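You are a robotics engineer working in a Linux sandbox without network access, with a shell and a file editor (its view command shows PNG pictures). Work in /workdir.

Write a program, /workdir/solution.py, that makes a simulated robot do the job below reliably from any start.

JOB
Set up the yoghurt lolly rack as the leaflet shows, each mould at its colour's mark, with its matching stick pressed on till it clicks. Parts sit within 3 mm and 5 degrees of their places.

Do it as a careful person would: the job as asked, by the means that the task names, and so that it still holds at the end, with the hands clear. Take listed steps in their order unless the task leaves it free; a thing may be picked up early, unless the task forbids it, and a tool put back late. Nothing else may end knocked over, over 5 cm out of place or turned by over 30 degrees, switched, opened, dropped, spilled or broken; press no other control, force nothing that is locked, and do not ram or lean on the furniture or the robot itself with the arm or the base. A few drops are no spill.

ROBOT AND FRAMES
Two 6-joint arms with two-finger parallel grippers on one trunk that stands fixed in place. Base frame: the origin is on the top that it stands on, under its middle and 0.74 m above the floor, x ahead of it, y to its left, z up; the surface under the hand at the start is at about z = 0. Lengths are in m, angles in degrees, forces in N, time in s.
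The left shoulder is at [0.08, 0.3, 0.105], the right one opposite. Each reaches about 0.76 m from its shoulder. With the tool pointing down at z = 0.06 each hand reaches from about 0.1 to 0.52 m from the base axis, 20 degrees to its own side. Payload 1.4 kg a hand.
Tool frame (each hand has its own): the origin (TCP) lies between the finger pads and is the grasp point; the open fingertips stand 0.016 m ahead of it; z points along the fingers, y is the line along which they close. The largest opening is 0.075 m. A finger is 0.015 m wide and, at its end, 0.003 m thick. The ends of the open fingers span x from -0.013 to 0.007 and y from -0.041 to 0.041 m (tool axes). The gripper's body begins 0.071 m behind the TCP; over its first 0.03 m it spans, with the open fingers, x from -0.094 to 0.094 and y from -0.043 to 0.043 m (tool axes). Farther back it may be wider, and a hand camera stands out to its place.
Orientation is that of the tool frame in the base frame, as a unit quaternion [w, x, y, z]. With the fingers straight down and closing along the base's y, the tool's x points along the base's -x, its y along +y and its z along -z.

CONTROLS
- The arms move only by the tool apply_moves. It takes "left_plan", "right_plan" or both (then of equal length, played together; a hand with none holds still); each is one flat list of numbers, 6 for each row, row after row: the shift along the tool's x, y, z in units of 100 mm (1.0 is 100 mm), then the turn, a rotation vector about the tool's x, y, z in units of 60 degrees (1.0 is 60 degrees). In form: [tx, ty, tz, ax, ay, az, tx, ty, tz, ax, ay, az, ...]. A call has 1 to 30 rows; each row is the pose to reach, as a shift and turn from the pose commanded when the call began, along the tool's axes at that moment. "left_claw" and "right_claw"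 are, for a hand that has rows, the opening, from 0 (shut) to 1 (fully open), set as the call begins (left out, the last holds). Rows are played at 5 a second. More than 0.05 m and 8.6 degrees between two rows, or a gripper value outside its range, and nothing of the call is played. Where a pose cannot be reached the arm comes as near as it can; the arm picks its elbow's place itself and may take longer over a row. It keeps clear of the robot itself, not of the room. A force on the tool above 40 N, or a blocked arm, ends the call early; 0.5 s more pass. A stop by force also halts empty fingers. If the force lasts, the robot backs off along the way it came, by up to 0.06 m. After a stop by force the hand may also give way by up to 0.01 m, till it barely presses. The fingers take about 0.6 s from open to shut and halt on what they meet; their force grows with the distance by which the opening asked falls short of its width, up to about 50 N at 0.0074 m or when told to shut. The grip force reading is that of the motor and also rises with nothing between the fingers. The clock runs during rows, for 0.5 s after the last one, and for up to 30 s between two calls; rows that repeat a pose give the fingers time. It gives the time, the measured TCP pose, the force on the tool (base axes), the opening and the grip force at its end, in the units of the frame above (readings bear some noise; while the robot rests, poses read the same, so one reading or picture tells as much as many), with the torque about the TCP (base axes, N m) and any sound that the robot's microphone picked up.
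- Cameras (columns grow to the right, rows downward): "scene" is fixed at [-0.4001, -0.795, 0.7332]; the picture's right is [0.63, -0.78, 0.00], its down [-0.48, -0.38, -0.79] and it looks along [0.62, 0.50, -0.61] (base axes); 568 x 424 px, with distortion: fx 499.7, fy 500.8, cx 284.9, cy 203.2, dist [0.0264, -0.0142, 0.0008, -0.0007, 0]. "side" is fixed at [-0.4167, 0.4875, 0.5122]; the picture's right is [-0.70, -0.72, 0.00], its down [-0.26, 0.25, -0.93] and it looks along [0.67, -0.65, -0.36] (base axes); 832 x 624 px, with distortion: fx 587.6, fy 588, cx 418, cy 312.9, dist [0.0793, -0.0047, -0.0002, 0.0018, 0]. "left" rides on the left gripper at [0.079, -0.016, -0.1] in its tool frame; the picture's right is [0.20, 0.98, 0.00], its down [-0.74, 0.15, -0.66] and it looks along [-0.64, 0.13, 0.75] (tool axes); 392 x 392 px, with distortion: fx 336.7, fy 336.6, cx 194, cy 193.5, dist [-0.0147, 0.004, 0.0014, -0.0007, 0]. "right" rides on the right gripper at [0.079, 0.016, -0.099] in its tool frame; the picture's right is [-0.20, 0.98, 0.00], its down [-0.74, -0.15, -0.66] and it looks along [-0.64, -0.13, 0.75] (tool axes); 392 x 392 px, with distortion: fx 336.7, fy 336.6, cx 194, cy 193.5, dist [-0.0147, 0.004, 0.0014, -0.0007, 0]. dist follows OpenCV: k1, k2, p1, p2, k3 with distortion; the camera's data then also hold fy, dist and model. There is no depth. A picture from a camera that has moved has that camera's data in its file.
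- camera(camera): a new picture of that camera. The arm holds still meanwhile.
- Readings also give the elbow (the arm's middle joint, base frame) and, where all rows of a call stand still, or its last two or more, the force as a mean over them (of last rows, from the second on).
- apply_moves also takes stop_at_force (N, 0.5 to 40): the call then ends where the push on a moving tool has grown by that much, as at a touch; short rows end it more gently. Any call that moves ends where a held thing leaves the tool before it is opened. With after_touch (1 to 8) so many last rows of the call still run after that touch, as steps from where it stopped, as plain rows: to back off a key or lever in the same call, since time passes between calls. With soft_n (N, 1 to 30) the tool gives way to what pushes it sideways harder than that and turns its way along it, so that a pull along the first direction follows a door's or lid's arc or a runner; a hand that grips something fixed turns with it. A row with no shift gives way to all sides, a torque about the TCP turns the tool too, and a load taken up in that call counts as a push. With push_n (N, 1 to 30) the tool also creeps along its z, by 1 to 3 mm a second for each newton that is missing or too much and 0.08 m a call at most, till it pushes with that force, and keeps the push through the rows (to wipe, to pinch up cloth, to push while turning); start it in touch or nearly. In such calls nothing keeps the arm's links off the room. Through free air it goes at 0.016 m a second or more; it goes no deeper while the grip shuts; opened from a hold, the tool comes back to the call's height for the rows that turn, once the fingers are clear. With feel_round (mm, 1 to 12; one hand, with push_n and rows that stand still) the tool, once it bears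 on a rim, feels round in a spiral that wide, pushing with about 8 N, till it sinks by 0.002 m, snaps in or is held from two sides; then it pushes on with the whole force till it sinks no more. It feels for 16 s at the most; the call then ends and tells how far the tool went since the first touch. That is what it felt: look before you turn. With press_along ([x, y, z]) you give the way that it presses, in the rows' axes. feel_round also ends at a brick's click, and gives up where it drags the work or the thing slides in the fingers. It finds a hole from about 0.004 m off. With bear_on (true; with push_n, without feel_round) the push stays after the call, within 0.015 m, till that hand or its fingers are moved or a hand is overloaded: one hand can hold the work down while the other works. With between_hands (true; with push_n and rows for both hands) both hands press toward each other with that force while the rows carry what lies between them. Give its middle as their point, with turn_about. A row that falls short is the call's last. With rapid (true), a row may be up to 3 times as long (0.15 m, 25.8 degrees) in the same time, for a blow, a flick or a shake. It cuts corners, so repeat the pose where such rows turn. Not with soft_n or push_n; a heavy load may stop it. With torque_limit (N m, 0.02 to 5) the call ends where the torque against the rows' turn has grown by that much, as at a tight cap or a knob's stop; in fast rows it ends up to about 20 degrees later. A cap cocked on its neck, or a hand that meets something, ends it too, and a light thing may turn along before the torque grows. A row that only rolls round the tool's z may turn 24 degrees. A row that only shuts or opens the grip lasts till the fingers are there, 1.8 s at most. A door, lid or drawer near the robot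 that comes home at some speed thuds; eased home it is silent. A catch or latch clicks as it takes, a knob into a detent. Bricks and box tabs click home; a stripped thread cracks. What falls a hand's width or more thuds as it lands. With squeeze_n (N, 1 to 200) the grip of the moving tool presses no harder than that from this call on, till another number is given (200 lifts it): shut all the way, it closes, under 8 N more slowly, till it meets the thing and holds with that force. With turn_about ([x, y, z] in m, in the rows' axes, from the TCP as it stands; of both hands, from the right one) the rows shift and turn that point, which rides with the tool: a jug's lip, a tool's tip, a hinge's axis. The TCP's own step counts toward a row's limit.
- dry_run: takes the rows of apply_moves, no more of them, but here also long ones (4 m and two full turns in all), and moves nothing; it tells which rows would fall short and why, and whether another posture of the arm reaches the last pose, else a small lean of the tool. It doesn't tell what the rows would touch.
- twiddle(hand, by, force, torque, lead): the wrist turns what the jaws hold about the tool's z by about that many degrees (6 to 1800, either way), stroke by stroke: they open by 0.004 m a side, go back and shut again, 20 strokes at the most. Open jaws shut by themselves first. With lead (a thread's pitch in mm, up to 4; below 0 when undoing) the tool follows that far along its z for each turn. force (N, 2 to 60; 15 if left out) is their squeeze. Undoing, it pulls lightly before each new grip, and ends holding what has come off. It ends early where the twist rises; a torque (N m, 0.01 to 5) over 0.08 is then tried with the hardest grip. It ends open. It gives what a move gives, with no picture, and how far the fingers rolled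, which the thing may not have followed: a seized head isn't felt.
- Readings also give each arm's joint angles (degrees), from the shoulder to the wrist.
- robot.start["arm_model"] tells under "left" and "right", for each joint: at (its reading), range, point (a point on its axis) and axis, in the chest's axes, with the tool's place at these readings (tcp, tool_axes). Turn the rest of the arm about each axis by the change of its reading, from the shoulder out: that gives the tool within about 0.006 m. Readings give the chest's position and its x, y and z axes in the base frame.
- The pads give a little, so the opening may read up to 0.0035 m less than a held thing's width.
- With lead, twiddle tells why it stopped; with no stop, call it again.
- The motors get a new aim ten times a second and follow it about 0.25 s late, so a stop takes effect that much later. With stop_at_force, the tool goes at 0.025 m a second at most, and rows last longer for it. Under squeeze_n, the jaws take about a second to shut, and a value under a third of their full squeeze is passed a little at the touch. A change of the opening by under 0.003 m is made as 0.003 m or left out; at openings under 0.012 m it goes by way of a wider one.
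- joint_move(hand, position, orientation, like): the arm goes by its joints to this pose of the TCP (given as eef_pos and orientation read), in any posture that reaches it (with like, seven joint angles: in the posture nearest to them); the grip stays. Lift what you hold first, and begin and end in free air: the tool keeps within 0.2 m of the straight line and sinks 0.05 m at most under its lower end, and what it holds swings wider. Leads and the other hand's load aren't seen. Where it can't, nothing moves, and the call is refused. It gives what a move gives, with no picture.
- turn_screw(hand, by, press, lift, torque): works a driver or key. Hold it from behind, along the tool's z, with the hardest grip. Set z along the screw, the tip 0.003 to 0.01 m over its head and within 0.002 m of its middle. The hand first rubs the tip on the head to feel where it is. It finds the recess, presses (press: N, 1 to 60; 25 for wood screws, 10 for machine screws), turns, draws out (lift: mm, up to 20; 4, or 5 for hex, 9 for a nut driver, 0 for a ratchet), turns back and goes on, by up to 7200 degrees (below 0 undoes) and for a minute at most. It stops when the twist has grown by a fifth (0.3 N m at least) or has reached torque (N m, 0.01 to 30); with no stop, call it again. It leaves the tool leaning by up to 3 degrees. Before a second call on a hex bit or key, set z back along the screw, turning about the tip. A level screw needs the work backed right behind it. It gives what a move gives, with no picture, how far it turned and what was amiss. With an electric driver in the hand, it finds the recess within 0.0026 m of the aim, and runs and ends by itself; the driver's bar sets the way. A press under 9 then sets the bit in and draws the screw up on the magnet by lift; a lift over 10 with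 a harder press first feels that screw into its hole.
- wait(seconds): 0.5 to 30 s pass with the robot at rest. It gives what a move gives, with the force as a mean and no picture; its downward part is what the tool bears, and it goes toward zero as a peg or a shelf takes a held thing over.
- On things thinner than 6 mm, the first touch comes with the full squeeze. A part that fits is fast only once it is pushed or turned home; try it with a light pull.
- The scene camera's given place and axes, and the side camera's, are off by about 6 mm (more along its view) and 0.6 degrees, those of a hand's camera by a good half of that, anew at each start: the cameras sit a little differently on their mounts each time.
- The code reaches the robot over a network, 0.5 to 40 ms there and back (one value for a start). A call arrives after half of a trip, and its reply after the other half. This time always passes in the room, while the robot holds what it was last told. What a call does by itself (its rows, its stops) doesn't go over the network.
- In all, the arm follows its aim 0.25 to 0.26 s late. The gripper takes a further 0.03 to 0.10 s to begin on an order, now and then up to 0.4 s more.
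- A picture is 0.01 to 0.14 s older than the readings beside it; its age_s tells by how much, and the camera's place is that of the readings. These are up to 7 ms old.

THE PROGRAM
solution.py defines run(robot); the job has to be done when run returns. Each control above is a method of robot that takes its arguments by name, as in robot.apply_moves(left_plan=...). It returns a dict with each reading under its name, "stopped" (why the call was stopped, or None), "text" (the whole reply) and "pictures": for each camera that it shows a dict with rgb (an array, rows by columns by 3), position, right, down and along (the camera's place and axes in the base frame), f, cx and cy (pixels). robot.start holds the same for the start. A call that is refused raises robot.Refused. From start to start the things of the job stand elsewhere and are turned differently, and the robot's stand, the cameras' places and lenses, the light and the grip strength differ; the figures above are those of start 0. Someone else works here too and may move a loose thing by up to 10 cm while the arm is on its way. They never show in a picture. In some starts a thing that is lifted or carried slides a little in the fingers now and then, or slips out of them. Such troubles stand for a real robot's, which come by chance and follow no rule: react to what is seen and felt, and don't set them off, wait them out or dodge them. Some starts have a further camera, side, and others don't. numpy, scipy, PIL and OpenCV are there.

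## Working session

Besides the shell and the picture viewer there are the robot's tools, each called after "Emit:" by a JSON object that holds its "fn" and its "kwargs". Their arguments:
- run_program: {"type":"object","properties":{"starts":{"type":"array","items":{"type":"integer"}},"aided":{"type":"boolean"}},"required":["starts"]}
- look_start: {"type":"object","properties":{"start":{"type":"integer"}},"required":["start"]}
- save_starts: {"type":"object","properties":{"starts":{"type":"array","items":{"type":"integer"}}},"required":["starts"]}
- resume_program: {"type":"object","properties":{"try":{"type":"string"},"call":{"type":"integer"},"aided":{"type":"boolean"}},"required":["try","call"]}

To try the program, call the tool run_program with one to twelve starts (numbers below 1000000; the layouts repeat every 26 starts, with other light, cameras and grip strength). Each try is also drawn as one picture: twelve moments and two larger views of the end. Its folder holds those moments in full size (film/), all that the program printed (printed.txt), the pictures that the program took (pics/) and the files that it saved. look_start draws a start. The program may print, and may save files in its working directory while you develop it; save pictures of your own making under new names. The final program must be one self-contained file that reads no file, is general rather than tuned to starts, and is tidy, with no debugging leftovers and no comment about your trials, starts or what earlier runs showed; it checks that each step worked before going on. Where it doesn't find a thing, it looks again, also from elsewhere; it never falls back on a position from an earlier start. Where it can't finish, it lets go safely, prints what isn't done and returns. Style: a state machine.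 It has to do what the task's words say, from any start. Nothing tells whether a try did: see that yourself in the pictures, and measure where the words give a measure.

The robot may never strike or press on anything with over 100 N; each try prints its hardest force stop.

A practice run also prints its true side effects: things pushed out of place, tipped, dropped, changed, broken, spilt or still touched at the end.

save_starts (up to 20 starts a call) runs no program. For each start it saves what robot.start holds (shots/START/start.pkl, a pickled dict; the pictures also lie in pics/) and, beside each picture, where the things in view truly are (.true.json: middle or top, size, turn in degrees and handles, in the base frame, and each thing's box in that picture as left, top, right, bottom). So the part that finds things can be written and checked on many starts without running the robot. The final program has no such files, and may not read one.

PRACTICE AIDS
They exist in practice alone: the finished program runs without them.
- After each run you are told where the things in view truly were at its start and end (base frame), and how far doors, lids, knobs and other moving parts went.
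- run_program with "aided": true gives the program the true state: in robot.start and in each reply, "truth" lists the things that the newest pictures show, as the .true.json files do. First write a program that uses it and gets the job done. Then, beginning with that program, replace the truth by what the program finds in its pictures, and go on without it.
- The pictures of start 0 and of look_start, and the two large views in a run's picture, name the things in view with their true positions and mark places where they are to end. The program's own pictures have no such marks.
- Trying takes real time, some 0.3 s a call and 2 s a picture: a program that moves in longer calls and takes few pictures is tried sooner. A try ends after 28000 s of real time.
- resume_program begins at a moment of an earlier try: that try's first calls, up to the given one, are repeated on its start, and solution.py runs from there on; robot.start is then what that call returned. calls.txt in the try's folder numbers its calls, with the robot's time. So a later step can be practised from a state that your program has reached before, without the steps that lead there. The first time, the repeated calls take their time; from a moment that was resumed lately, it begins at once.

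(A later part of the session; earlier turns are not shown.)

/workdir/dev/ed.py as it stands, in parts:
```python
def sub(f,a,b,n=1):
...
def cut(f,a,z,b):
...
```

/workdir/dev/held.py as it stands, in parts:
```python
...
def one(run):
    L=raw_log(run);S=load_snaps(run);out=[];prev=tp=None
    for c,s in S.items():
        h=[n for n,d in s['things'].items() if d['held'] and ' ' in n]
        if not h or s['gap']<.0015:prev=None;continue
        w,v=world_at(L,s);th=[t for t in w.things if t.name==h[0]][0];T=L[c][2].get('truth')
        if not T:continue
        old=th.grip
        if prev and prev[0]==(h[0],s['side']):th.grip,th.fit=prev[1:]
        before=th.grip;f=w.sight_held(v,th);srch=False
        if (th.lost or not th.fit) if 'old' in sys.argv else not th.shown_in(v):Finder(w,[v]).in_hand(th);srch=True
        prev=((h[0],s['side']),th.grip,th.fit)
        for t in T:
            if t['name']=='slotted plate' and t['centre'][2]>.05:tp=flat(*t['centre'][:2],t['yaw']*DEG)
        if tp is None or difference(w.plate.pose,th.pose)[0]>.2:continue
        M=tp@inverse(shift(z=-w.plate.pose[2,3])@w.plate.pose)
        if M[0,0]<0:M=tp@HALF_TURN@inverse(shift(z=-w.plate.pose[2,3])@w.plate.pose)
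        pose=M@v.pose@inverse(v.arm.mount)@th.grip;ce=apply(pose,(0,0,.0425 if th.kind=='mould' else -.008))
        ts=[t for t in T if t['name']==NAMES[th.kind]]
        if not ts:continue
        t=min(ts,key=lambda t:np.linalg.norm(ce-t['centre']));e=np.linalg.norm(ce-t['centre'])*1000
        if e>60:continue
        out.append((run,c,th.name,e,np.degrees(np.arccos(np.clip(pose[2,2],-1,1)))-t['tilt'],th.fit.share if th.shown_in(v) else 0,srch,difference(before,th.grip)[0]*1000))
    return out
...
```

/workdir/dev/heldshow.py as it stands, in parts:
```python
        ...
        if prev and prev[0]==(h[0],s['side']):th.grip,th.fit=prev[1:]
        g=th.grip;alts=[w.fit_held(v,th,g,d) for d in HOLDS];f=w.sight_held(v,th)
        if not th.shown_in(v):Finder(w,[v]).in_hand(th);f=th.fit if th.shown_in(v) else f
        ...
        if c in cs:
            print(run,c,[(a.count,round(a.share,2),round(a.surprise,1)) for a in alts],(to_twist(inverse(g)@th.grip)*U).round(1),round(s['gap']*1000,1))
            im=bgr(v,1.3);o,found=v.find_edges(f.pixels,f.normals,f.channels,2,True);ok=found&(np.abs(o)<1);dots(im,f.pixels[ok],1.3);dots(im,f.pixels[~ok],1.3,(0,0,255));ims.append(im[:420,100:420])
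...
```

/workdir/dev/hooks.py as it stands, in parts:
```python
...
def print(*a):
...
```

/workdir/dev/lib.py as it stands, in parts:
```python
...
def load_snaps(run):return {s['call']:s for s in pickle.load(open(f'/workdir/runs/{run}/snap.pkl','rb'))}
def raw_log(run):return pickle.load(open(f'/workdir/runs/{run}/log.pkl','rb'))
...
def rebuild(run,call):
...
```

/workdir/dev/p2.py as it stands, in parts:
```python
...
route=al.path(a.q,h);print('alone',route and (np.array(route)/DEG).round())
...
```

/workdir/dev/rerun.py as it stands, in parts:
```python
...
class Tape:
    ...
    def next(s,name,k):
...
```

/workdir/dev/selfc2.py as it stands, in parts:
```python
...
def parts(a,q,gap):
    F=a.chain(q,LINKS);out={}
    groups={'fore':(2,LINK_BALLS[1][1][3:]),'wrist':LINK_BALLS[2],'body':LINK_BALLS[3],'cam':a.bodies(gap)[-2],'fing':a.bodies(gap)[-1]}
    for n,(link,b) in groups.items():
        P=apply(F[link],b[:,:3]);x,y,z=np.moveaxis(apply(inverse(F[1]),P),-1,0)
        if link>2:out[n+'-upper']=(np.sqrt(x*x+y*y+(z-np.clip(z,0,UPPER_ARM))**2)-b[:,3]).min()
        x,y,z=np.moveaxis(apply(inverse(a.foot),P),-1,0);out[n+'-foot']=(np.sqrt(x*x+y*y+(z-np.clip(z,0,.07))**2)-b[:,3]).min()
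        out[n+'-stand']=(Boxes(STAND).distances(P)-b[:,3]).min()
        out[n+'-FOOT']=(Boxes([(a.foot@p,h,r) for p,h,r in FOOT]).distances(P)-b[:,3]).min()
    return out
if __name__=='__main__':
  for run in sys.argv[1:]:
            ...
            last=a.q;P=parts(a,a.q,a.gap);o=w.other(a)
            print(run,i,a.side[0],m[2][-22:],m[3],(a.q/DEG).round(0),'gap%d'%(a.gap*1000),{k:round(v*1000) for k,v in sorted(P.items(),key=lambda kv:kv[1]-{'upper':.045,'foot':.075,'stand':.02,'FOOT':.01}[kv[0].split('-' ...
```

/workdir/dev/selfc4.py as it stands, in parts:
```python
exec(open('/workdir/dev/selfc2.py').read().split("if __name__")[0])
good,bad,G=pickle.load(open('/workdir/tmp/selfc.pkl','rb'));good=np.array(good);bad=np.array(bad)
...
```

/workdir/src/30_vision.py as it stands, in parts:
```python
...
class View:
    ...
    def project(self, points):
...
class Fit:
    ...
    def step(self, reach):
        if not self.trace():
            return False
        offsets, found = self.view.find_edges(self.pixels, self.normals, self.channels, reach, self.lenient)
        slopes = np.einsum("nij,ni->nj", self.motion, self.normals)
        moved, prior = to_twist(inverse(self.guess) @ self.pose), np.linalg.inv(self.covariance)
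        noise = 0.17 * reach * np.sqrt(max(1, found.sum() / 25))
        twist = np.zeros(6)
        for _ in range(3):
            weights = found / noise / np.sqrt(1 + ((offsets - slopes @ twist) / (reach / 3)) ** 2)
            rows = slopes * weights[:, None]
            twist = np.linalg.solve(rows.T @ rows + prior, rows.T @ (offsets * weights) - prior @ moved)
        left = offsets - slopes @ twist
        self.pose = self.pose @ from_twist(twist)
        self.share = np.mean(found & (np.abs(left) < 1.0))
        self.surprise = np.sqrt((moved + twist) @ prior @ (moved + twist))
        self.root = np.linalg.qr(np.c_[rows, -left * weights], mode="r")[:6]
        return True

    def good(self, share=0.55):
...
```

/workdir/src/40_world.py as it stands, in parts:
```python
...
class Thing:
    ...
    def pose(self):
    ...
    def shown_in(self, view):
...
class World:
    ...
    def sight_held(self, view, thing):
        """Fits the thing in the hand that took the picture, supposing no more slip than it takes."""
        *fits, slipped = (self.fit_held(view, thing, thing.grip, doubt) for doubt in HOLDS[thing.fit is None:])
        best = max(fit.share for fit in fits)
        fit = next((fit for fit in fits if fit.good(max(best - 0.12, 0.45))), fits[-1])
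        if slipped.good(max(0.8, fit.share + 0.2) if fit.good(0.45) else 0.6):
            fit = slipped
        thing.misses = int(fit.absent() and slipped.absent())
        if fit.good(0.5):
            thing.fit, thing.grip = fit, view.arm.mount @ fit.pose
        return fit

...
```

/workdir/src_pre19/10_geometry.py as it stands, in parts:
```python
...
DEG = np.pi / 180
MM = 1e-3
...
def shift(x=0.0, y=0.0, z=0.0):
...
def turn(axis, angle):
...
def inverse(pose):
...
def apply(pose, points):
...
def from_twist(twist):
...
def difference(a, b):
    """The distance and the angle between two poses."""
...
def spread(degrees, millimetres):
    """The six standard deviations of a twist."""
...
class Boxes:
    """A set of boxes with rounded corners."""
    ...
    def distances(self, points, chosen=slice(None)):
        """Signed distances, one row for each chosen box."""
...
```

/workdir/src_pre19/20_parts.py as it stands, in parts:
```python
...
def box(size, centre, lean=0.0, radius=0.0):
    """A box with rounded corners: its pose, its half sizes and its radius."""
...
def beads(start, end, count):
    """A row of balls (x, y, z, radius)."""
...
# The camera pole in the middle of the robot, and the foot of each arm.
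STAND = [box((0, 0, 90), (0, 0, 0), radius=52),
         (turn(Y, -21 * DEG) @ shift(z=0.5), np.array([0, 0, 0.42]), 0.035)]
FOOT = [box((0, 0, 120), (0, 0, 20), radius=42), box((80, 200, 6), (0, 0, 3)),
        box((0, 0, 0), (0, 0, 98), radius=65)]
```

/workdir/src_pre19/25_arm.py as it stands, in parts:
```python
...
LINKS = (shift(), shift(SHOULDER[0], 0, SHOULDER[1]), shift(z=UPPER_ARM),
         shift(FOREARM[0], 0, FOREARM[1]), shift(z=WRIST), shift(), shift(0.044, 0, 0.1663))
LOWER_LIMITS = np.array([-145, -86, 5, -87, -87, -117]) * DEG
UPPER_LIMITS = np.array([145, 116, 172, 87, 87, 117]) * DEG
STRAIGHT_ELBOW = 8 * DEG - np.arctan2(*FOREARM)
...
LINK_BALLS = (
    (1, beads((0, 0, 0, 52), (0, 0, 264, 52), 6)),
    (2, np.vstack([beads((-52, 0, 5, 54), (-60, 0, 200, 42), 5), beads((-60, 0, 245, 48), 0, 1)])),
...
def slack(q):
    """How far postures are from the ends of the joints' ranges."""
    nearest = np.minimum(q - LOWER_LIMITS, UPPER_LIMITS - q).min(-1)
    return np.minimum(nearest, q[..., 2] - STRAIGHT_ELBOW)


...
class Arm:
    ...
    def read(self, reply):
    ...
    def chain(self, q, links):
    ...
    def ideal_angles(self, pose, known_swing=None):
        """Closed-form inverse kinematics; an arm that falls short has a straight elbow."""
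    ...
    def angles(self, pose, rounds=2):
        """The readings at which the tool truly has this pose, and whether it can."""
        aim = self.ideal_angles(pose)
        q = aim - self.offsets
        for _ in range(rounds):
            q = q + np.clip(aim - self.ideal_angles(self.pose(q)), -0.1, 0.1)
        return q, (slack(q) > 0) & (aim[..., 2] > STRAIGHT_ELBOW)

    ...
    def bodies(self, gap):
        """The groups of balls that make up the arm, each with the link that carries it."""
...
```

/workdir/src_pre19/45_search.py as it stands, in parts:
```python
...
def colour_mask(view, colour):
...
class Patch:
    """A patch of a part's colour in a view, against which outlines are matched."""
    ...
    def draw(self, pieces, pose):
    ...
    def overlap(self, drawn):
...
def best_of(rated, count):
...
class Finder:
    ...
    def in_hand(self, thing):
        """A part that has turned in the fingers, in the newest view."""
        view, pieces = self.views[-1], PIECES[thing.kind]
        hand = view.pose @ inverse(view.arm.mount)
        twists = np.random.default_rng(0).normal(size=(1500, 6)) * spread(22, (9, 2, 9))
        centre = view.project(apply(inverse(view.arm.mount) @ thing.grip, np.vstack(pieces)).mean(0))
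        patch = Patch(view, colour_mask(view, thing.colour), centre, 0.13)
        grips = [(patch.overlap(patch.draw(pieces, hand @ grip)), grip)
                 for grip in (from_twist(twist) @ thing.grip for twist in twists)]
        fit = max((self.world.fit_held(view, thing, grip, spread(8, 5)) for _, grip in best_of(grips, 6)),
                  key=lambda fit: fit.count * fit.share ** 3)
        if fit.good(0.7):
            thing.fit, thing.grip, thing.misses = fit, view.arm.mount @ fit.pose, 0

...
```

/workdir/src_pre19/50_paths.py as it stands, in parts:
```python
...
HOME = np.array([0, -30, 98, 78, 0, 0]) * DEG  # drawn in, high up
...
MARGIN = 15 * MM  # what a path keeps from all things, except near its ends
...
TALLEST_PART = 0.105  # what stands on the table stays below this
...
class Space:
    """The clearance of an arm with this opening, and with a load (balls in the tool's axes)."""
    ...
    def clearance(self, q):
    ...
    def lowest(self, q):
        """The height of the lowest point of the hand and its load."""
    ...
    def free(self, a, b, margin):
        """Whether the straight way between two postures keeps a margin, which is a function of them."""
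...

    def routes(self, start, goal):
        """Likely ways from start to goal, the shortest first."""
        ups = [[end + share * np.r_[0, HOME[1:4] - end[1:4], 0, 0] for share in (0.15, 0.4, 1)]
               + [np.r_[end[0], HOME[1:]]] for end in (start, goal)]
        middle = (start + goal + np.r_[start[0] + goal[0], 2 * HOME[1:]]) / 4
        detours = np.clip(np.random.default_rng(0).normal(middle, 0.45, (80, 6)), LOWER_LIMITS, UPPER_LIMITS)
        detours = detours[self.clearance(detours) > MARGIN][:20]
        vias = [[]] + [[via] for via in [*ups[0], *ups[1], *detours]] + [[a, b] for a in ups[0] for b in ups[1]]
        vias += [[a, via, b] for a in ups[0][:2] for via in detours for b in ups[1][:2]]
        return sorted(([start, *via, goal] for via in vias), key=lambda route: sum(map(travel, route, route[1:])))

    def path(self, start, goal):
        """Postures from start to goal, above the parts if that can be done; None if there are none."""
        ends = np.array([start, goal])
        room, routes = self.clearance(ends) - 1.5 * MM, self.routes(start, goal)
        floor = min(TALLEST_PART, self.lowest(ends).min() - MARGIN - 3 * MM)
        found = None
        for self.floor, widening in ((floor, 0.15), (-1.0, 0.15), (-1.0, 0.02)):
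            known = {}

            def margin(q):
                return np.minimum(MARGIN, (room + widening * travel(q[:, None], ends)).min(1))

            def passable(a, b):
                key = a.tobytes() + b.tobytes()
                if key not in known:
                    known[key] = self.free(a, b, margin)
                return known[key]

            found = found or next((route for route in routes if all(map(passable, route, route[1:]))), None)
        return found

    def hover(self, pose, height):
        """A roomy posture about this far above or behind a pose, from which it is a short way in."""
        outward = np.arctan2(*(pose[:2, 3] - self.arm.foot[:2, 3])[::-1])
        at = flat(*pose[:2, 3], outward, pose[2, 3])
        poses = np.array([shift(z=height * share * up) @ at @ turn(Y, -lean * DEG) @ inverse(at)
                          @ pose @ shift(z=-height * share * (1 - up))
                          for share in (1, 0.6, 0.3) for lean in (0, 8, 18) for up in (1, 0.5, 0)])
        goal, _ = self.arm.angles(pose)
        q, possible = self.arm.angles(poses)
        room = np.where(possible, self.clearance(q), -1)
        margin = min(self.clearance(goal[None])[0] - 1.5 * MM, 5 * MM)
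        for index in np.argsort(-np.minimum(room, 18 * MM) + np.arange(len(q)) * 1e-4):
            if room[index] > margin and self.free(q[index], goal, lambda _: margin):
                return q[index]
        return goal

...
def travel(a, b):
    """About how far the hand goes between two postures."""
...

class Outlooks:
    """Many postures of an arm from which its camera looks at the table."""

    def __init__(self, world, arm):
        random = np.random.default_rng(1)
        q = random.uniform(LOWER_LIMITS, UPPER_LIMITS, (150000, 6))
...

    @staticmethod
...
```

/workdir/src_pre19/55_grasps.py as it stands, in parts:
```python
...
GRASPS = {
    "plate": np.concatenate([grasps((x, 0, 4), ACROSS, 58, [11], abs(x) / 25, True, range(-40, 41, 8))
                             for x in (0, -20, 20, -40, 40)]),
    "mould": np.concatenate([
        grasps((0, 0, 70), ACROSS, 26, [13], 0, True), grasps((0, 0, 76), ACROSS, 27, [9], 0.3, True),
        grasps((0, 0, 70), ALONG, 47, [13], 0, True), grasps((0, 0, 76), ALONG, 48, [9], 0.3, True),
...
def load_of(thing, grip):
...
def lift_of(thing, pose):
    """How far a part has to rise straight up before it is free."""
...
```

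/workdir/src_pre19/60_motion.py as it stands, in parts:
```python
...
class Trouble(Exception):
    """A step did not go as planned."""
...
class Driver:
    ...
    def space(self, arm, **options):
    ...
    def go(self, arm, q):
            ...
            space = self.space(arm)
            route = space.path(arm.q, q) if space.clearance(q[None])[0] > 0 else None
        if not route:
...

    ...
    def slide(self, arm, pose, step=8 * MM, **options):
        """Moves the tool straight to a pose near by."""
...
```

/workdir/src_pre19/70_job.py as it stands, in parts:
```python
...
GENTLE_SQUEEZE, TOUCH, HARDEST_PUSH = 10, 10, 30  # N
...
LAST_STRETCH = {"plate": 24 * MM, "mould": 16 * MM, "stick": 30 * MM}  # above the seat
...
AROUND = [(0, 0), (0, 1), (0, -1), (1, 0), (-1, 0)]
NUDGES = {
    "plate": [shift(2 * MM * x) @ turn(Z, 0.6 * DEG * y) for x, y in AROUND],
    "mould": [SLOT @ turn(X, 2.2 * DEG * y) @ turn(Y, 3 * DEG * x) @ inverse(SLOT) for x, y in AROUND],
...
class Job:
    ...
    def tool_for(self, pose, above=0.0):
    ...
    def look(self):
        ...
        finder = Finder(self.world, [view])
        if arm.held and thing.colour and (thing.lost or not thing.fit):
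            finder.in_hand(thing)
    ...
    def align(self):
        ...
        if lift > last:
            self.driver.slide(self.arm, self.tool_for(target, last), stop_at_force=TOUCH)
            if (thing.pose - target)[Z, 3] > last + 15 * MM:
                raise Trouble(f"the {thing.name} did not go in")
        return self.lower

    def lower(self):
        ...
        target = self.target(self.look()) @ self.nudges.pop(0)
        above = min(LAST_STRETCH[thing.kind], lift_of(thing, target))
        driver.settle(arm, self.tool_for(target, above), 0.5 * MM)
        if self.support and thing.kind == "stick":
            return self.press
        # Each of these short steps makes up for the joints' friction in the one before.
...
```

```bash
cd /workdir && python dev/heldshow.py 016_start2:229,232,235,243 016_start9:195,199,205 018_start12:180,183,191 018_start8:128,130,138 016_start7:259,261,266 018_start10:272
```

```text
016_start2 229 [(np.int64(78), np.float64(0.74), np.float64(1.8)), (np.int64(63), np.float64(0.95), np.float64(1.5)), (np.int64(63), np.float64(1.0), np.float64(0.2))] [ 0.5  1.2  0.3 -2.   0.7  0.9] 26.0
016_start2 235 [(np.int64(62), np.float64(0.84), np.float64(3.5)), (np.int64(81), np.float64(0.99), np.float64(1.5)), (np.int64(81), np.float64(0.99), np.float64(0.6))] [-0.4 -1.9 -0.2  2.9 -0.6  0.3] 26.0
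016_start2 243 [(np.int64(87), np.float64(0.61), np.float64(2.6)), (np.int64(88), np.float64(0.93), np.float64(2.9)), (np.int64(88), np.float64(1.0), np.float64(1.0))] [-0.3 -3.8  0.2  5.7 -0.3  0.7] 26.0
016_start9 199 [(np.int64(58), np.float64(0.59), np.float64(2.5)), (np.int64(46), np.float64(0.63), np.float64(4.1)), (np.int64(53), np.float64(0.81), np.float64(1.8))] [-4.4  0.9  0.8 -5.4 -7.2  5.5] 25.5
016_start9 205 [(np.int64(50), np.float64(0.56), np.float64(3.1)), (np.int64(53), np.float64(0.64), np.float64(1.4)), (np.int64(56), np.float64(0.55), np.float64(1.3))] [-0.1 -0.3  0.1  0.5 -0.3  0.2] 25.5
018_start12 180 [(np.int64(133), np.float64(0.92), np.float64(0.6)), (np.int64(133), np.float64(0.96), np.float64(1.2)), (np.int64(133), np.float64(0.96), np.float64(0.8))] [ 0.2  0.5 -0.5 -0.1 -0.1 -0.1] 25.5
018_start12 183 [(np.int64(124), np.float64(0.93), np.float64(0.8)), (np.int64(122), np.float64(0.8), np.float64(2.7)), (np.int64(112), np.float64(0.56), np.float64(1.3))] [-0.1  0.  -0.  -0.1 -0.1 -0. ] 25.5
018_start12 191 [(np.int64(121), np.float64(0.73), np.float64(2.8)), (np.int64(122), np.float64(0.8), np.float64(2.1)), (np.int64(132), np.float64(0.77), np.float64(1.1))] [-0.3  0.1 -0.1 -0.2 -0.7  0.1] 25.5
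018_start8 128 [(np.int64(54), np.float64(0.76), np.float64(4.0)), (np.int64(32), np.float64(0.94), np.float64(0.7)), (np.int64(36), np.float64(0.86), np.float64(1.9))] [-0.3 -0.1  0.1  0.3 -0.7  0.2] 26.4
018_start8 130 [(np.int64(56), np.float64(0.68), np.float64(5.4)), (np.int64(61), np.float64(0.97), np.float64(5.0)), (np.int64(60), np.float64(0.97), np.float64(1.0))] [ 1.5 -1.5  1.1  5.7  2.7  3. ] 26.4
018_start8 138 [(np.int64(57), np.float64(0.79), np.float64(1.9)), (np.int64(59), np.float64(0.97), np.float64(1.9)), (np.int64(64), np.float64(0.83), np.float64(0.9))] [ 0.  -2.   0.2  3.5  0.2  0.9] 26.4
016_start7 259 [(np.int64(111), np.float64(0.93), np.float64(1.3)), (np.int64(110), np.float64(0.97), np.float64(1.0)), (np.int64(109), np.float64(0.97), np.float64(0.3))] [ 0.1 -0.  -0.   0.1  0.3  0. ] 47.3
016_start7 261 [(np.int64(119), np.float64(0.96), np.float64(1.1)), (np.int64(119), np.float64(0.97), np.float64(0.7)), (np.int64(119), np.float64(0.95), np.float64(0.2))] [-0.1  0.1  0.  -0.1 -0.3 -0. ] 47.3
016_start7 266 [(np.int64(86), np.float64(0.6), np.float64(5.2)), (np.int64(96), np.float64(0.8), np.float64(3.9)), (np.int64(93), np.float64(0.99), np.float64(1.4))] [ 4.1  0.2 -0.3 -0.3  7.8  1. ] 47.2
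018_start10 272 [(np.int64(54), np.float64(0.35), np.float64(1.8)), (np.int64(73), np.float64(0.36), np.float64(2.0)), (np.int64(51), np.float64(0.61), np.float64(1.7))] [ 3.8 -3.5  5.9  1.7  4.3 -1.5] 22.7
```

View /workdir/tmp/a.png

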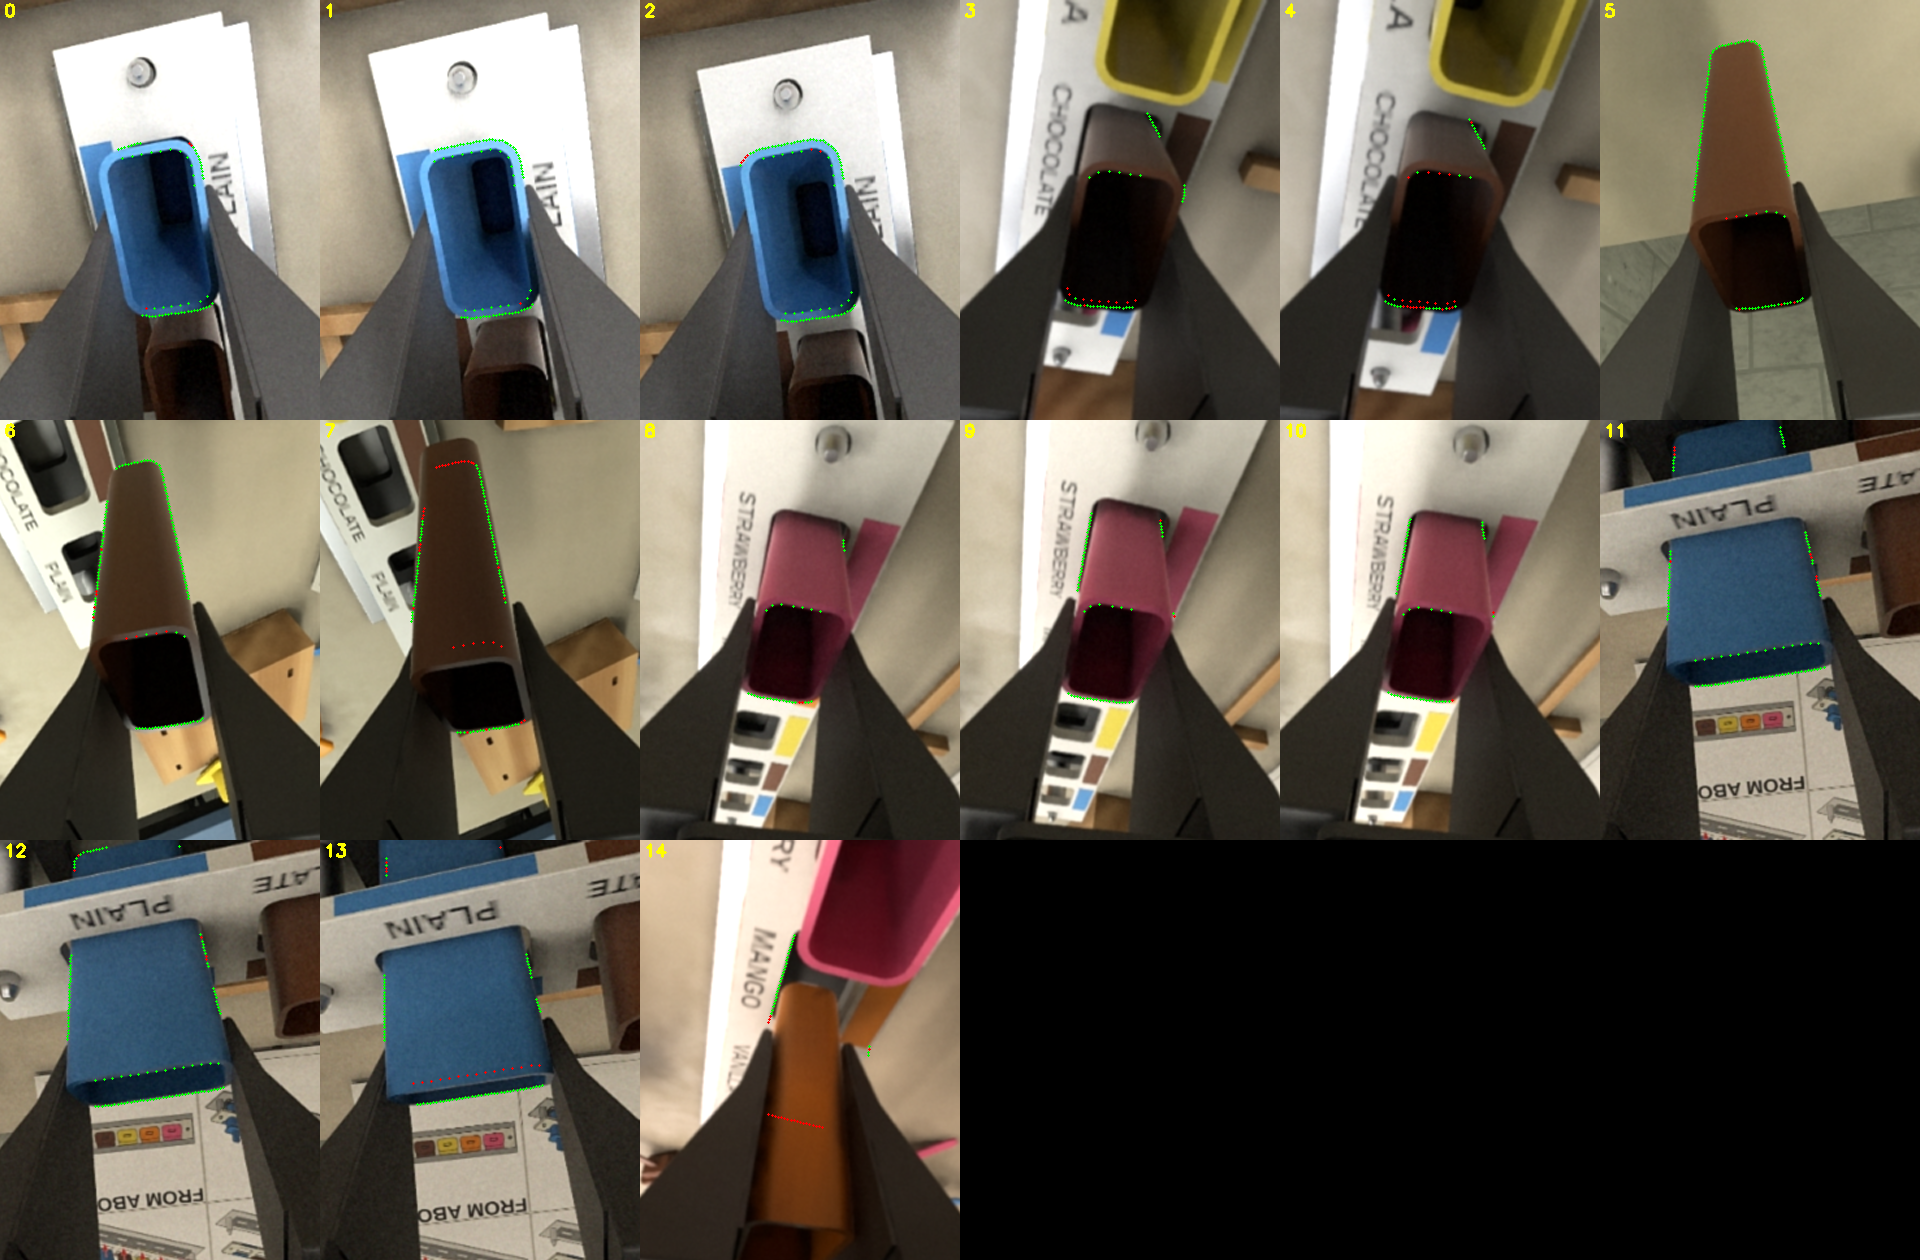

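```bash
cd /workdir && python - <<'E'
exec(open('/workdir/dev/ed.py').read())
f='src/30_vision.py'
sub(f,'''        self.share = np.mean(found & (np.abs(left) < 1.0))
''','''        hits = self.normals[found & (np.abs(left) < 1.0)]
        self.share = len(hits) / self.count
        if self.lenient:  # long sides do not make up for missing ends
            shares = np.linalg.solve(self.normals.T @ self.normals + np.eye(2), hits.T @ hits + np.eye(2))
            self.share = np.linalg.eigvals(shares).real.min()
''')
f='src/45_search.py'
cut(f,'''        twists = np.random.default_rng(0).normal(size=(1500, 6))''','''        fit = max((self''','''        twists = np.random.default_rng(0).normal(size=(2400, 6)) * spread(22, (12, 2, 12))
        twists[::2] *= [0.2, 1, 0.2, 1, 0.5, 1]  # most often it has pivoted between the pads
        rolled = abs(view.gap - thing.grasp["width"]) > 6 * MM
        centre = view.project(apply(inverse(view.arm.mount) @ thing.grip, np.vstack(pieces)).mean(0))
        patch = Patch(view, colour_mask(view, thing.colour), centre, 0.13)
        grips = [from_twist(twist) @ thing.grip @ turn(Z, rolled * (index % 3) * 60 * DEG)
                 for index, twist in enumerate(twists)]
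        grips = [(patch.overlap(patch.draw(pieces, hand @ grip)), grip) for grip in grips]
''')
sub(f,'''turn(Z, rolled * (index % 3) * 60 * DEG)''','''turn(Z, rolled * (index % 3 - 1) * 80 * DEG)''')
sub(f,"for _, grip in best_of(grips, 6)),","for _, grip in best_of(grips, 10)),")
s=open('dev/held.py').read().replace("old=th.grip\n","old=th.grip;th.grasp=GRASPS[th.kind][:1].copy()[0];th.grasp['width']=wid=wid if prev and prev[0]==(h[0],s['side']) else s['gap']\n        if (run,c)==('018_start3',553):th.grasp['width']=.021\n").replace("prev=tp=None","prev=tp=wid=None")
open('dev/held.py','w').write(s)
s=open('dev/heldshow.py').read().replace("g=th.grip;","th.grasp=GRASPS[th.kind][:1].copy()[0];th.grasp['width']=.021 if (run,c)==('018_start3',553) else s['gap'];g=th.grip;").replace("(a.count,round(a.share,2),round(a.surprise,1))","'%d %.2f %.1f'%(a.count,a.share,a.surprise)")
open('dev/heldshow.py','w').write(s)
E
python dev/held.py c;  python dev/heldshow.py 018_start12:191,195 018_start3:553 018_start10:260,263,272
```

```text
mould 439 err [1.8 3.7 5.3] >4mm 32 tilt [0.6 1.5 3.3] >3 16 share [0.58 0.74 0.89] searches 10.0 jumps 69
stick 278 err [2.7 3.8 5.1] >4mm 21 tilt [0.5 1.  1.7] >3 2 share [0.78 0.84 0.95] searches 1.0 jumps 3
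016_start15 brown mould 170:5/0
016_start15 brown stick 539:8/-0
016_start15 orange stick 566:8/0 593:8/-1
016_start15 yellow stick 620:8/-1
016_start15 blue stick 646:8/-0
016_start2 blue mould 243:5/-6 245:4/-6
016_start7 blue mould 268:1/4 274:2/4 276:2/4 282:2/4
016_start7 pink stick 517:5/-0
018_start0 brown stick 445:5/0
018_start10 orange mould 263:20/-28 272:47/-4 274:46/-4 283:46/-4 285:46/-3 294:47/-3 296:46/-3
018_start10 blue mould 474:5/-1
018_start10 brown stick 735:6/2
018_start12 brown mould 191:9/-3
018_start12 pink stick 557:5/1 561:5/1
018_start16 blue stick 431:5/-0
018_start18 blue mould 229:5/-1
018_start18 blue stick 345:2/-4 351:2/-4
018_start8 pink mould 138:5/-1 140:5/-0
018_start8 brown mould 286:5/0
018_start8 blue mould 354:5/-0 356:5/0
018_start12 191 ['121 0.49 2.8', '122 0.52 2.1', '132 0.73 1.1'] [0. 0. 0. 0. 0. 0.] 25.5
018_start12 195 ['134 0.39 2.7', '141 0.59 4.6', '146 0.85 1.3'] [  1.    7.2   0.3 -11.1   2.    4. ] 25.5
018_start3 553 ['118 0.23 3.0', '119 0.16 2.5', '118 0.34 4.0'] [ -2.1   0.8 -89.4  -0.9   5.7  -7.7] 7.4
018_start10 260 ['130 0.85 1.3', '129 0.73 1.4', '126 0.81 0.7'] [-0.1  0.1 -0.  -0.2 -0.2  0.1] 26.2
018_start10 263 ['74 0.46 7.3', '78 0.56 4.6', '108 0.45 4.9'] [ 1.4  3.1 -0.4 -5.2  3.4  1.8] 25.9
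018_start10 272 ['42 0.04 1.9', '47 0.05 4.3', '71 0.19 2.9'] [0. 0. 0. 0. 0. 0.] 22.7
```

View /workdir/tmp/a.png

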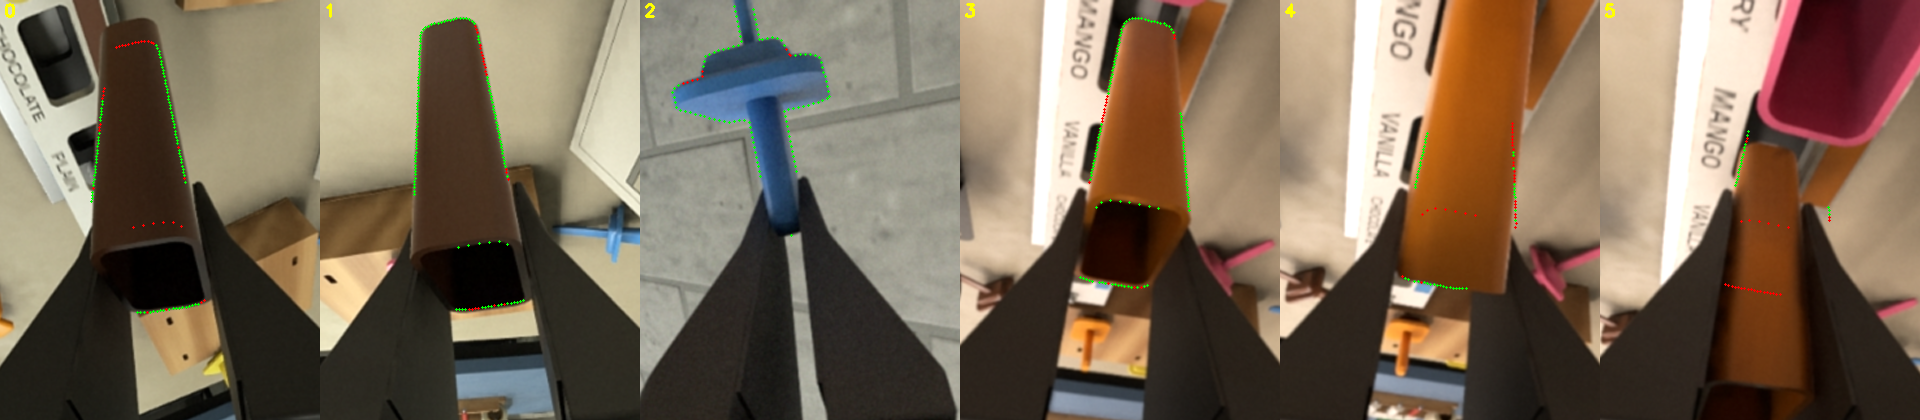

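```bash
cd /workdir && python - <<'E'
exec(open('/workdir/dev/ed.py').read())
f='src/40_world.py'
sub(f,"if slipped.good(max(0.8, fit.share + 0.2) if fit.good(0.45) else 0.6):","if slipped.good(max(0.7, fit.share + 0.2) if fit.good(0.45) else 0.6):")
sub(f,"        if fit.good(0.5):\n            thing.fit, thing.grip","        if fit.good(0.6):\n            thing.fit, thing.grip")
sub('src/45_search.py',"        if fit.good(0.7):\n            thing.fit, thing.grip, thing.misses","        if fit.good(0.7) and fit.count >= 60:\n            thing.fit, thing.grip, thing.misses")
sub('src/70_job.py',"if arm.held and thing.colour and (thing.lost or not thing.fit):","if arm.held and thing.colour and not thing.shown_in(view):")
s=open('dev/selfc2.py').read()
s=s.replace("    return out\n","        out[n+'-OFOOT']=(Boxes([(a.foot@shift(y=-2*a.foot[1,3])@p,h,r) for p,h,r in FOOT]).distances(P)-b[:,3]).min()\n    return out\n").replace("'FOOT':.01}","'FOOT':.01,'OFOOT':.02}")
open('dev/selfc2.py','w').write(s)
E
python dev/selfc2.py $(cd runs; ls -d 01[68]_start*) | cut -c1-230; python - <<'E'
exec(open('/workdir/dev/lib.py').read())
import collections
# shares of the held plate
for d in sorted(glob.glob('/workdir/runs/01[68]_start*')):
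    S=load_snaps(os.path.basename(d));print(os.path.basename(d),' '.join('%.2f'%f['share'] for s in S.values() for f in s['fits'] if f['name']=='plate' and s['things']['plate']['held'])[:70])
E
```

```text
016_start4 222 r  meet the robot's body 0.006 [ 80. -16. 140.  78.   4. -68.] gap24 {'fing-foot': 76, 'fing-FOOT': 14, 'body-FOOT': 16, 'body-upper': 59} other 289
016_start4 233 r  meet the robot's body 0.013 [ 95.  -3. 137.  80.  11. -49.] gap24 {'fing-foot': 78, 'fing-FOOT': 17, 'body-FOOT': 25, 'wrist-stand': 37} other 250
016_start4 466 r  meet the robot's body 0.005 [ 80. -16. 140.  78.   5. -68.] gap24 {'fing-foot': 78, 'fing-FOOT': 16, 'body-FOOT': 17, 'body-upper': 59} other 289
016_start4 479 r  meet the robot's body 0.004 [ 60. -17. 140.  76.  -4. -78.] gap24 {'fing-foot': 78, 'body-FOOT': 16, 'fing-FOOT': 17, 'body-upper': 60} other 333
016_start4 491 l  meet the robot's body 0.01 [-87.  25. 102.   9. -24. -43.] gap24 {'fing-OFOOT': 38, 'body-OFOOT': 39, 'cam-stand': 57, 'cam-OFOOT': 69} other 18
016_start6 224 r  meet the robot's body 0.005 [-82. -48. 157.  21. -23. -20.] gap46 {'cam-foot': 85, 'cam-FOOT': 23, 'cam-upper': 71, 'body-FOOT': 49} other 243
016_start6 226 r  meet the robot's body 0.006 [-87. -53. 155.  30. -26. -23.] gap53 {'cam-FOOT': 5, 'cam-foot': 70, 'cam-upper': 51, 'body-FOOT': 35} other 232
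016_start7 258 r  meet the robot's body 0.006 [-11. -33. 137.  51.  -8. -10.] gap47 {'cam-FOOT': -2, 'cam-upper': 42, 'cam-foot': 81, 'body-FOOT': 45} other 420
016_start7 287 r  meet the robot's body 0.004 [-14. -35. 137.  50. -12. -11.] gap47 {'cam-FOOT': 0, 'cam-upper': 45, 'cam-foot': 83, 'body-FOOT': 47} other 412
016_start7 557 r  meet the robot's body 0.01 [-140.  -11.  145.   69.  -31.   62.] gap35 {'body-FOOT': 19, 'body-foot': 87, 'fing-foot': 91, 'fing-FOOT': 27} other 335
016_start7 599 r  meet the robot's body 0.007 [-128.  -18.  144.   76.  -45. -106.] gap35 {'body-FOOT': 14, 'body-foot': 87, 'fing-FOOT': 23, 'body-upper': 59} other 306
016_start7 605 r (1 is at the shoulder) 0.009 [-133.  -16.  140.   83.  -44. -106.] gap35 {'body-FOOT': 16, 'fing-FOOT': 20, 'body-upper': 61, 'cam-foot': 93} other 315
016_start7 612 r  meet the robot's body 0.007 [-106.  -30.  143.   67.  -30.  -78.] gap35 {'body-FOOT': 19, 'fing-FOOT': 26, 'body-upper': 63, 'cam-FOOT': 29} other 269
016_start7 656 r (1 is at the shoulder) 0.007 [ 21.  -8. 145. -89. -80.  15.] gap48 {'wrist-upper': 154, 'fore-FOOT': 119, 'fore-foot': 201, 'wrist-FOOT': 160} other 52
018_start10 170 r uld meet the other arm 0.006 [ 79.  48.  55.  63. -20. -62.] gap53 {'fing-OFOOT': 2, 'body-OFOOT': 16, 'wrist-OFOOT': 74, 'fore-OFOOT': 139} other -6
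018_start10 187 r  meet the robot's body 0.005 [ 79.  43.  67.  50. -25. -60.] gap53 {'fing-OFOOT': 2, 'body-OFOOT': 16, 'wrist-OFOOT': 74, 'cam-OFOOT': 130} other -5
018_start12 387 r  meet the robot's body 0.006 [86. 22. 96. 24.  4. 19.] gap26 {'cam-stand': 19, 'fing-OFOOT': 42, 'body-OFOOT': 56, 'body-stand': 65} other 27
018_start12 619 l  meet the robot's body 0.011 [-92.   7. 121.  78. -10.  17.] gap69 {'body-stand': 25, 'fing-stand': 26, 'wrist-stand': 31, 'cam-upper': 61} other 186
018_start12 633 r  meet the robot's body 0.009 [87. 23. 94. 27.  9. 19.] gap26 {'cam-stand': 18, 'fing-OFOOT': 40, 'body-OFOOT': 53, 'body-stand': 64} other 23
018_start12 648 l  meet the robot's body 0.011 [-92.   6. 122.  78. -10.  17.] gap69 {'body-stand': 28, 'fing-stand': 28, 'wrist-stand': 33, 'cam-upper': 61} other 187
018_start12 662 r  meet the robot's body 0.009 [88. 23. 94. 27.  9. 19.] gap26 {'cam-stand': 18, 'fing-OFOOT': 40, 'body-OFOOT': 54, 'body-stand': 63} other 23
018_start25 122 r uld meet the other arm 0.006 [91. 44. 32. 76. 29. 44.] gap62 {'fing-OFOOT': 36, 'body-OFOOT': 101, 'cam-stand': 103, 'fore-stand': 115} other -6
018_start25 247 l  meet the robot's body 0.01 [-94.  39.  72.  60. -17. -51.] gap54 {'fing-OFOOT': 6, 'body-OFOOT': 14, 'cam-stand': 33, 'wrist-OFOOT': 49} other 14
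016_start15 0.79 0.73 0.79 0.84 0.82 0.89
016_start2 0.81 0.76 0.81 0.80 0.81 0.81
016_start4 0.76 0.64 0.81 0.80 0.83 0.84
016_start6 0.80 0.75 0.73 0.84 0.85 0.94
016_start7 0.79 0.82 0.83 0.91 0.89 0.91
016_start9 0.69 0.79 0.76 0.81 0.80 0.83
018_start0 0.72 0.77 0.78 0.87 0.85 0.90
018_start10 0.67 0.75 0.82 0.81 0.80 0.81 0.80 0.76 0.78 0.82 0.81 0.83 0.82 0.76 
018_start12 0.82 0.80 0.80 0.90 0.91 0.92
018_start13 0.63 0.67 0.65 0.72 0.73 0.77
018_start14 0.83 0.83 0.88 0.89 0.90 0.91
018_start16 0.71 0.74 0.79 0.83 0.84 0.85
018_start18 0.77 0.77 0.75 0.79 0.79 0.78
018_start21 0.72 0.84 0.82 0.82 0.85 0.82
018_start25 0.79 0.74 0.69 0.74 0.74 0.77
018_start3 0.69 0.57 0.59 0.64 0.64 0.76
018_start5 0.74 0.83 0.82 0.90 0.90 0.93
018_start8 0.60 0.66 0.68 0.75 0.78 0.77
```

```bash
cd /workdir && sed -i 's/        if fit.good(0.6):/        if fit.good(0.6 if fit.lenient else 0.5):/' src/40_world.py && python - <<'E'
exec(open('/workdir/dev/lib.py').read())
import re
R=[]
for d in sorted(glob.glob('/workdir/runs/01[0-9]_start*')):
    run=os.path.basename(d)
    try:L=raw_log(run)
    except Exception:continue
    w=World(L[0][2])
    for i,(n,k,r) in enumerate(L):
        if n!='apply_moves':continue
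        a=w.arms['right_plan' in k];a.read(r);F=a.chain(a.q,LINKS);ref="meet the robot's body" in r['text']
        for nm,(link,b) in zip(('up','fore','wrist','body','cam','fing'),a.bodies(a.gap)):
            if link<2:continue
            P=apply(F[link],b[:,:3]);D=Boxes(STAND).distances(P)-b[:,3]
            for j in(0,1):
                m=D[j].argmin()
                if D[j,m]<.034:R.append((j,nm,round(D[j,m]*1000),ref,run[1:],i,(P[m]*1000).round().astype(int).tolist()))
seen=set()
for r in sorted(R):
    key=(r[0],r[1],r[3],r[4])
    if key not in seen:seen.add(key);print(*r)
E
```

```text
0 body 9 False 16_start2 344 [69, 24, 81]
0 body 25 True 18_start12 619 [17, 70, 97]
0 body 26 False 18_start12 626 [18, 70, 97]
0 cam 18 False 18_start12 640 [31, 66, 105]
0 cam 18 True 18_start12 633 [31, 66, 105]
0 cam 33 False 18_start18 289 [87, -52, 85]
0 fing 20 False 18_start25 266 [-22, -57, 102]
0 fing 25 False 18_start10 369 [72, 5, 79]
0 fing 26 False 18_start12 626 [21, 75, 77]
0 fing 26 True 18_start12 619 [20, 74, 77]
0 fing 30 False 16_start2 344 [87, 5, 43]
0 wrist 24 False 16_start2 348 [75, 24, 132]
0 wrist 31 False 16_start4 291 [71, 30, 142]
1 body 13 False 18_start25 266 [-25, -56, 121]
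1 body 22 False 16_start15 687 [5, 17, 198]
1 cam 19 False 16_start9 344 [-39, 76, 159]
1 cam 21 False 18_start25 256 [-54, -72, 241]
1 cam 26 False 18_start12 670 [25, 49, 127]
1 cam 30 False 18_start13 156 [9, -53, 177]
1 cam 33 True 18_start25 247 [-51, -91, 101]
1 cam 34 True 18_start12 662 [30, 66, 105]
1 fing 7 False 18_start25 266 [-29, -46, 102]
1 fing 31 False 16_start15 687 [16, -3, 158]
1 fing 32 True 10_start2 215 [-107, 13, 477]
1 wrist 13 False 18_start25 266 [-23, -72, 208]
1 wrist 26 False 16_start15 687 [2, 13, 276]
1 wrist 27 False 18_start12 245 [25, 51, 186]
1 wrist 29 False 16_start4 241 [29, -53, 174]
1 wrist 29 False 16_start7 389 [14, -13, 253]
1 wrist 30 False 18_start18 373 [20, 56, 201]
1 wrist 31 True 18_start12 619 [50, -3, 168]
```

```bash
cd /workdir && grep -n "fit.good(0.6" src/40_world.py && python - <<'E'
exec(open('/workdir/dev/ed.py').read())
f='src/50_paths.py'
cut(f,'''    def routes(self, start, goal):''','''    def hover(self''','''    def path(self, start, goal):
        """Postures from start to goal, above the parts and roomy if that can be done; None if there are none."""
        ends = np.array([start, goal])
        room, floor = self.clearance(ends) - 1.5 * MM, min(TALLEST_PART, self.lowest(ends).min() - MARGIN - 3 * MM)
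        found = None
        for self.floor, widening, most in ((floor, 0.15, MARGIN), (-1.0, 0.15, MARGIN), (-1.0, 0.02, MARGIN / 3)):
            known = {}

            def margin(q):
                return np.minimum(most, (room + widening * travel(q[:, None], ends)).min(1))

            def passable(a, b):
                key = a.tobytes() + b.tobytes()
                if key not in known:
                    known[key] = self.free(a, b, margin)
                return known[key]

            likely = (route for route in likely_routes(start, goal) if all(map(passable, route, route[1:])))
            found = found or next(likely, None) or explore(start, goal, passable)
        return found

''')
sub(f,'''class Outlooks:''','''def likely_routes(start, goal):
    """The straight way and those that draw the arm in, the shortest first."""
    ups = [[end + share * np.r_[0, HOME[1:4] - end[1:4], 0, 0] for share in (0.15, 0.4, 1)]
           + [np.r_[end[0], HOME[1:]]] for end in (start, goal)]
    vias = [[]] + [[via] for via in ups[0] + ups[1]] + [[a, b] for a in ups[0] for b in ups[1]]
    return sorted(([start, *via, goal] for via in vias), key=lambda route: sum(map(travel, route, route[1:])))


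def explore(start, goal, passable):
    """Grows a tree of postures from either end till they meet; returns the route, cut short, or None."""
    middle, trees = (start + goal + np.r_[start[0] + goal[0], 2 * HOME[1:]]) / 4, ([[start]], [[goal]])
    aims = np.clip(np.random.default_rng(0).normal(middle, 0.6, (300, 6)), LOWER_LIMITS, UPPER_LIMITS)
    for index, aim in enumerate(aims):
        tree, other = trees[index % 2], trees[1 - index % 2]
        branch = tree[travel(np.array([branch[-1] for branch in tree]), aim).argmin()]
        q = branch[-1] + (aim - branch[-1]) * min(1, (0.15, 0.08, 0.03)[index % 3] / travel(branch[-1], aim))
        if not passable(branch[-1], q):
            continue
        tree.append(branch + [q])
        meeting = other[travel(np.array([branch[-1] for branch in other]), q).argmin()]
        if passable(q, meeting[-1]):
            return cut_short((tree[-1] + meeting[::-1])[::-1 if index % 2 else 1], passable)
    return None


def cut_short(route, passable):
    if len(route) < 3:
        return route
    farthest = next((index for index in range(len(route) - 1, 1, -1) if passable(route[0], route[index])), 1)
    return route[:1] + cut_short(route[farthest:], passable)


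class Outlooks:''')
sub('src/25_arm.py',"(1, beads((0, 0, 0, 52), (0, 0, 264, 52), 6)),","(1, np.vstack([beads((0, 0, 0, 42), 0, 1), beads((0, 0, 53, 52), (0, 0, 264, 52), 5)])),")
sub('src/25_arm.py','''            q = q + np.clip(aim - self.ideal_angles(self.pose(q)), -0.1, 0.1)
''','''            step = aim - self.ideal_angles(self.pose(q))
            q = q + step / np.maximum(1, np.abs(step).max(-1, keepdims=True) / 0.1)
            q += np.maximum(STRAIGHT_ELBOW - 3 * DEG - q[..., 2:3], 0) * [0, -0.5, 1, -0.5, 0, 0]
''')
sub('src/25_arm.py',"return np.minimum(nearest, q[..., 2] - STRAIGHT_ELBOW)","return np.minimum(nearest, (q[..., 2] - STRAIGHT_ELBOW) / 2)")
sub('src/20_parts.py',"STAND = [box((0, 0, 90), (0, 0, 0), radius=52),","STAND = [box((0, 50, 110), (0, 0, 0), radius=52),")
sub('src/60_motion.py',"if space.clearance(q[None])[0] > 0 else None","if space.clearance(q[None])[0] > -10 * MM else None")
f='src/70_job.py'
sub(f,'''            self.driver.slide(self.arm, self.tool_for(target, last), stop_at_force=TOUCH)
            if (thing.pose - target)[Z, 3] > last + 15 * MM:
                raise Trouble(f"the {thing.name} did not go in")
''','''            self.driver.slide(self.arm, self.tool_for(target, last), stop_at_force=TOUCH)
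''')
sub(f,'''        above = min(LAST_STRETCH[thing.kind], lift_of(thing, target))
''','''        above = min(LAST_STRETCH[thing.kind], lift_of(thing, target))
        if np.any(np.greater(difference(thing.pose, shift(z=above) @ target), (15 * MM, 12 * DEG))):
            raise Trouble(f"the {thing.name} did not go in")
''')
sub(f,'''    "plate": [shift(2 * MM * x) @ turn(Z, 0.6 * DEG * y) for x, y in AROUND],''','''    "plate": [shift(2 * MM * x, 2 * MM * y) for x, y in AROUND] + [turn(Z, 0.6 * DEG), turn(Z, -0.6 * DEG)],''')
E
cat > dev/p3.py <<'E'
exec(open('/workdir/dev/lib.py').read())
# replays long moves of a run through the path planner
run=sys.argv[1];L=raw_log(run);S=load_snaps(run);n=0;t0=time.time();res=[]
for c in list(S)[8::3]:
    if c+2>=len(L) or L[c+1][0]!='apply_moves':continue
    w=rebuild(run,c);k=L[c+1][1];a=w.arms['right_plan' in k];q0=a.q
    if len(k[a.side+'_plan'])<60:continue
    j=c+1
    while L[j+1][0]=='apply_moves' and len(L[j][1].get(a.side+'_plan',[]))==180:j+=1
    a.read(L[j][2]);q1=a.q;a.q=q0
    sp=Space(w,a,a.gap,load_of(a.held,a.held.grip) if a.held else None,alone=True);t=time.time();r=sp.path(q0,q1)
    res.append('%d:%s/%.1fs/%.2f'%(c,r and len(r),time.time()-t,sum(map(travel,r,r[1:]))/travel(q0,q1) if r else 0))
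print(run,*res)
E
python dev/p2.py 018_start25 77 "yellow mould" | cut -c1-150 | head -8; python dev/p3.py 018_start25; python dev/p3.py 018_start21; python dev/summ.py 018_start21 | head -5
```

```text
209:        if fit.good(0.6 if fit.lenient else 0.5):
L [-124.  -34.  102.   70.   -4. -107.] R [-25. -30.  97.  78.   0.   1.] [-0.113  0.117  0.305] [ 0.223 -0.377  0.255]
[ 0.048 -0.162  0.011] 6.235508645852622 left [-0.    -0.927 -0.375] 0.04
hover [-96.  43.  46.  84. -19. -53.] [0.024] (24, 'body', 4, 'ball', 0, 'box', 49, array([-0.18,  0.  ,  0.47])) before [-96.  40.  66.  67. -19. -53
alone [[-124.  -34.  102.   70.   -4. -107.]
 [ -82.  -37.  113.   72.  -25.  -31.]
 [ -89.   38.   50.   74.  -21.  -50.]
 [ -96.   43.   46.   84.  -19.  -53.]]
with other [-0.045] (-45, 'body', 2, 'ball', 2, 'box', 55, array([-0.02, -0.26,  0.29])) True
018_start25 31:2/0.0s/1.00 37:2/0.0s/1.00 75:2/0.0s/1.00 95:2/0.0s/1.00 286:2/0.0s/1.00 310:2/0.0s/1.00 359:3/0.0s/1.10 474:2/0.0s/1.00 580:2/0.0s/1.00
018_start21 33:2/0.0s/1.00 40:2/0.0s/1.00 56:2/0.0s/1.00 98:2/0.0s/1.00 114:2/0.0s/1.00
== 018_start21 t=0 calls 188 heard 
   stops {} max force 3 at 121
   135 locate: no way for the right arm
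   136 locate: no way for the right arm
   136 locate: no way for the right arm
```

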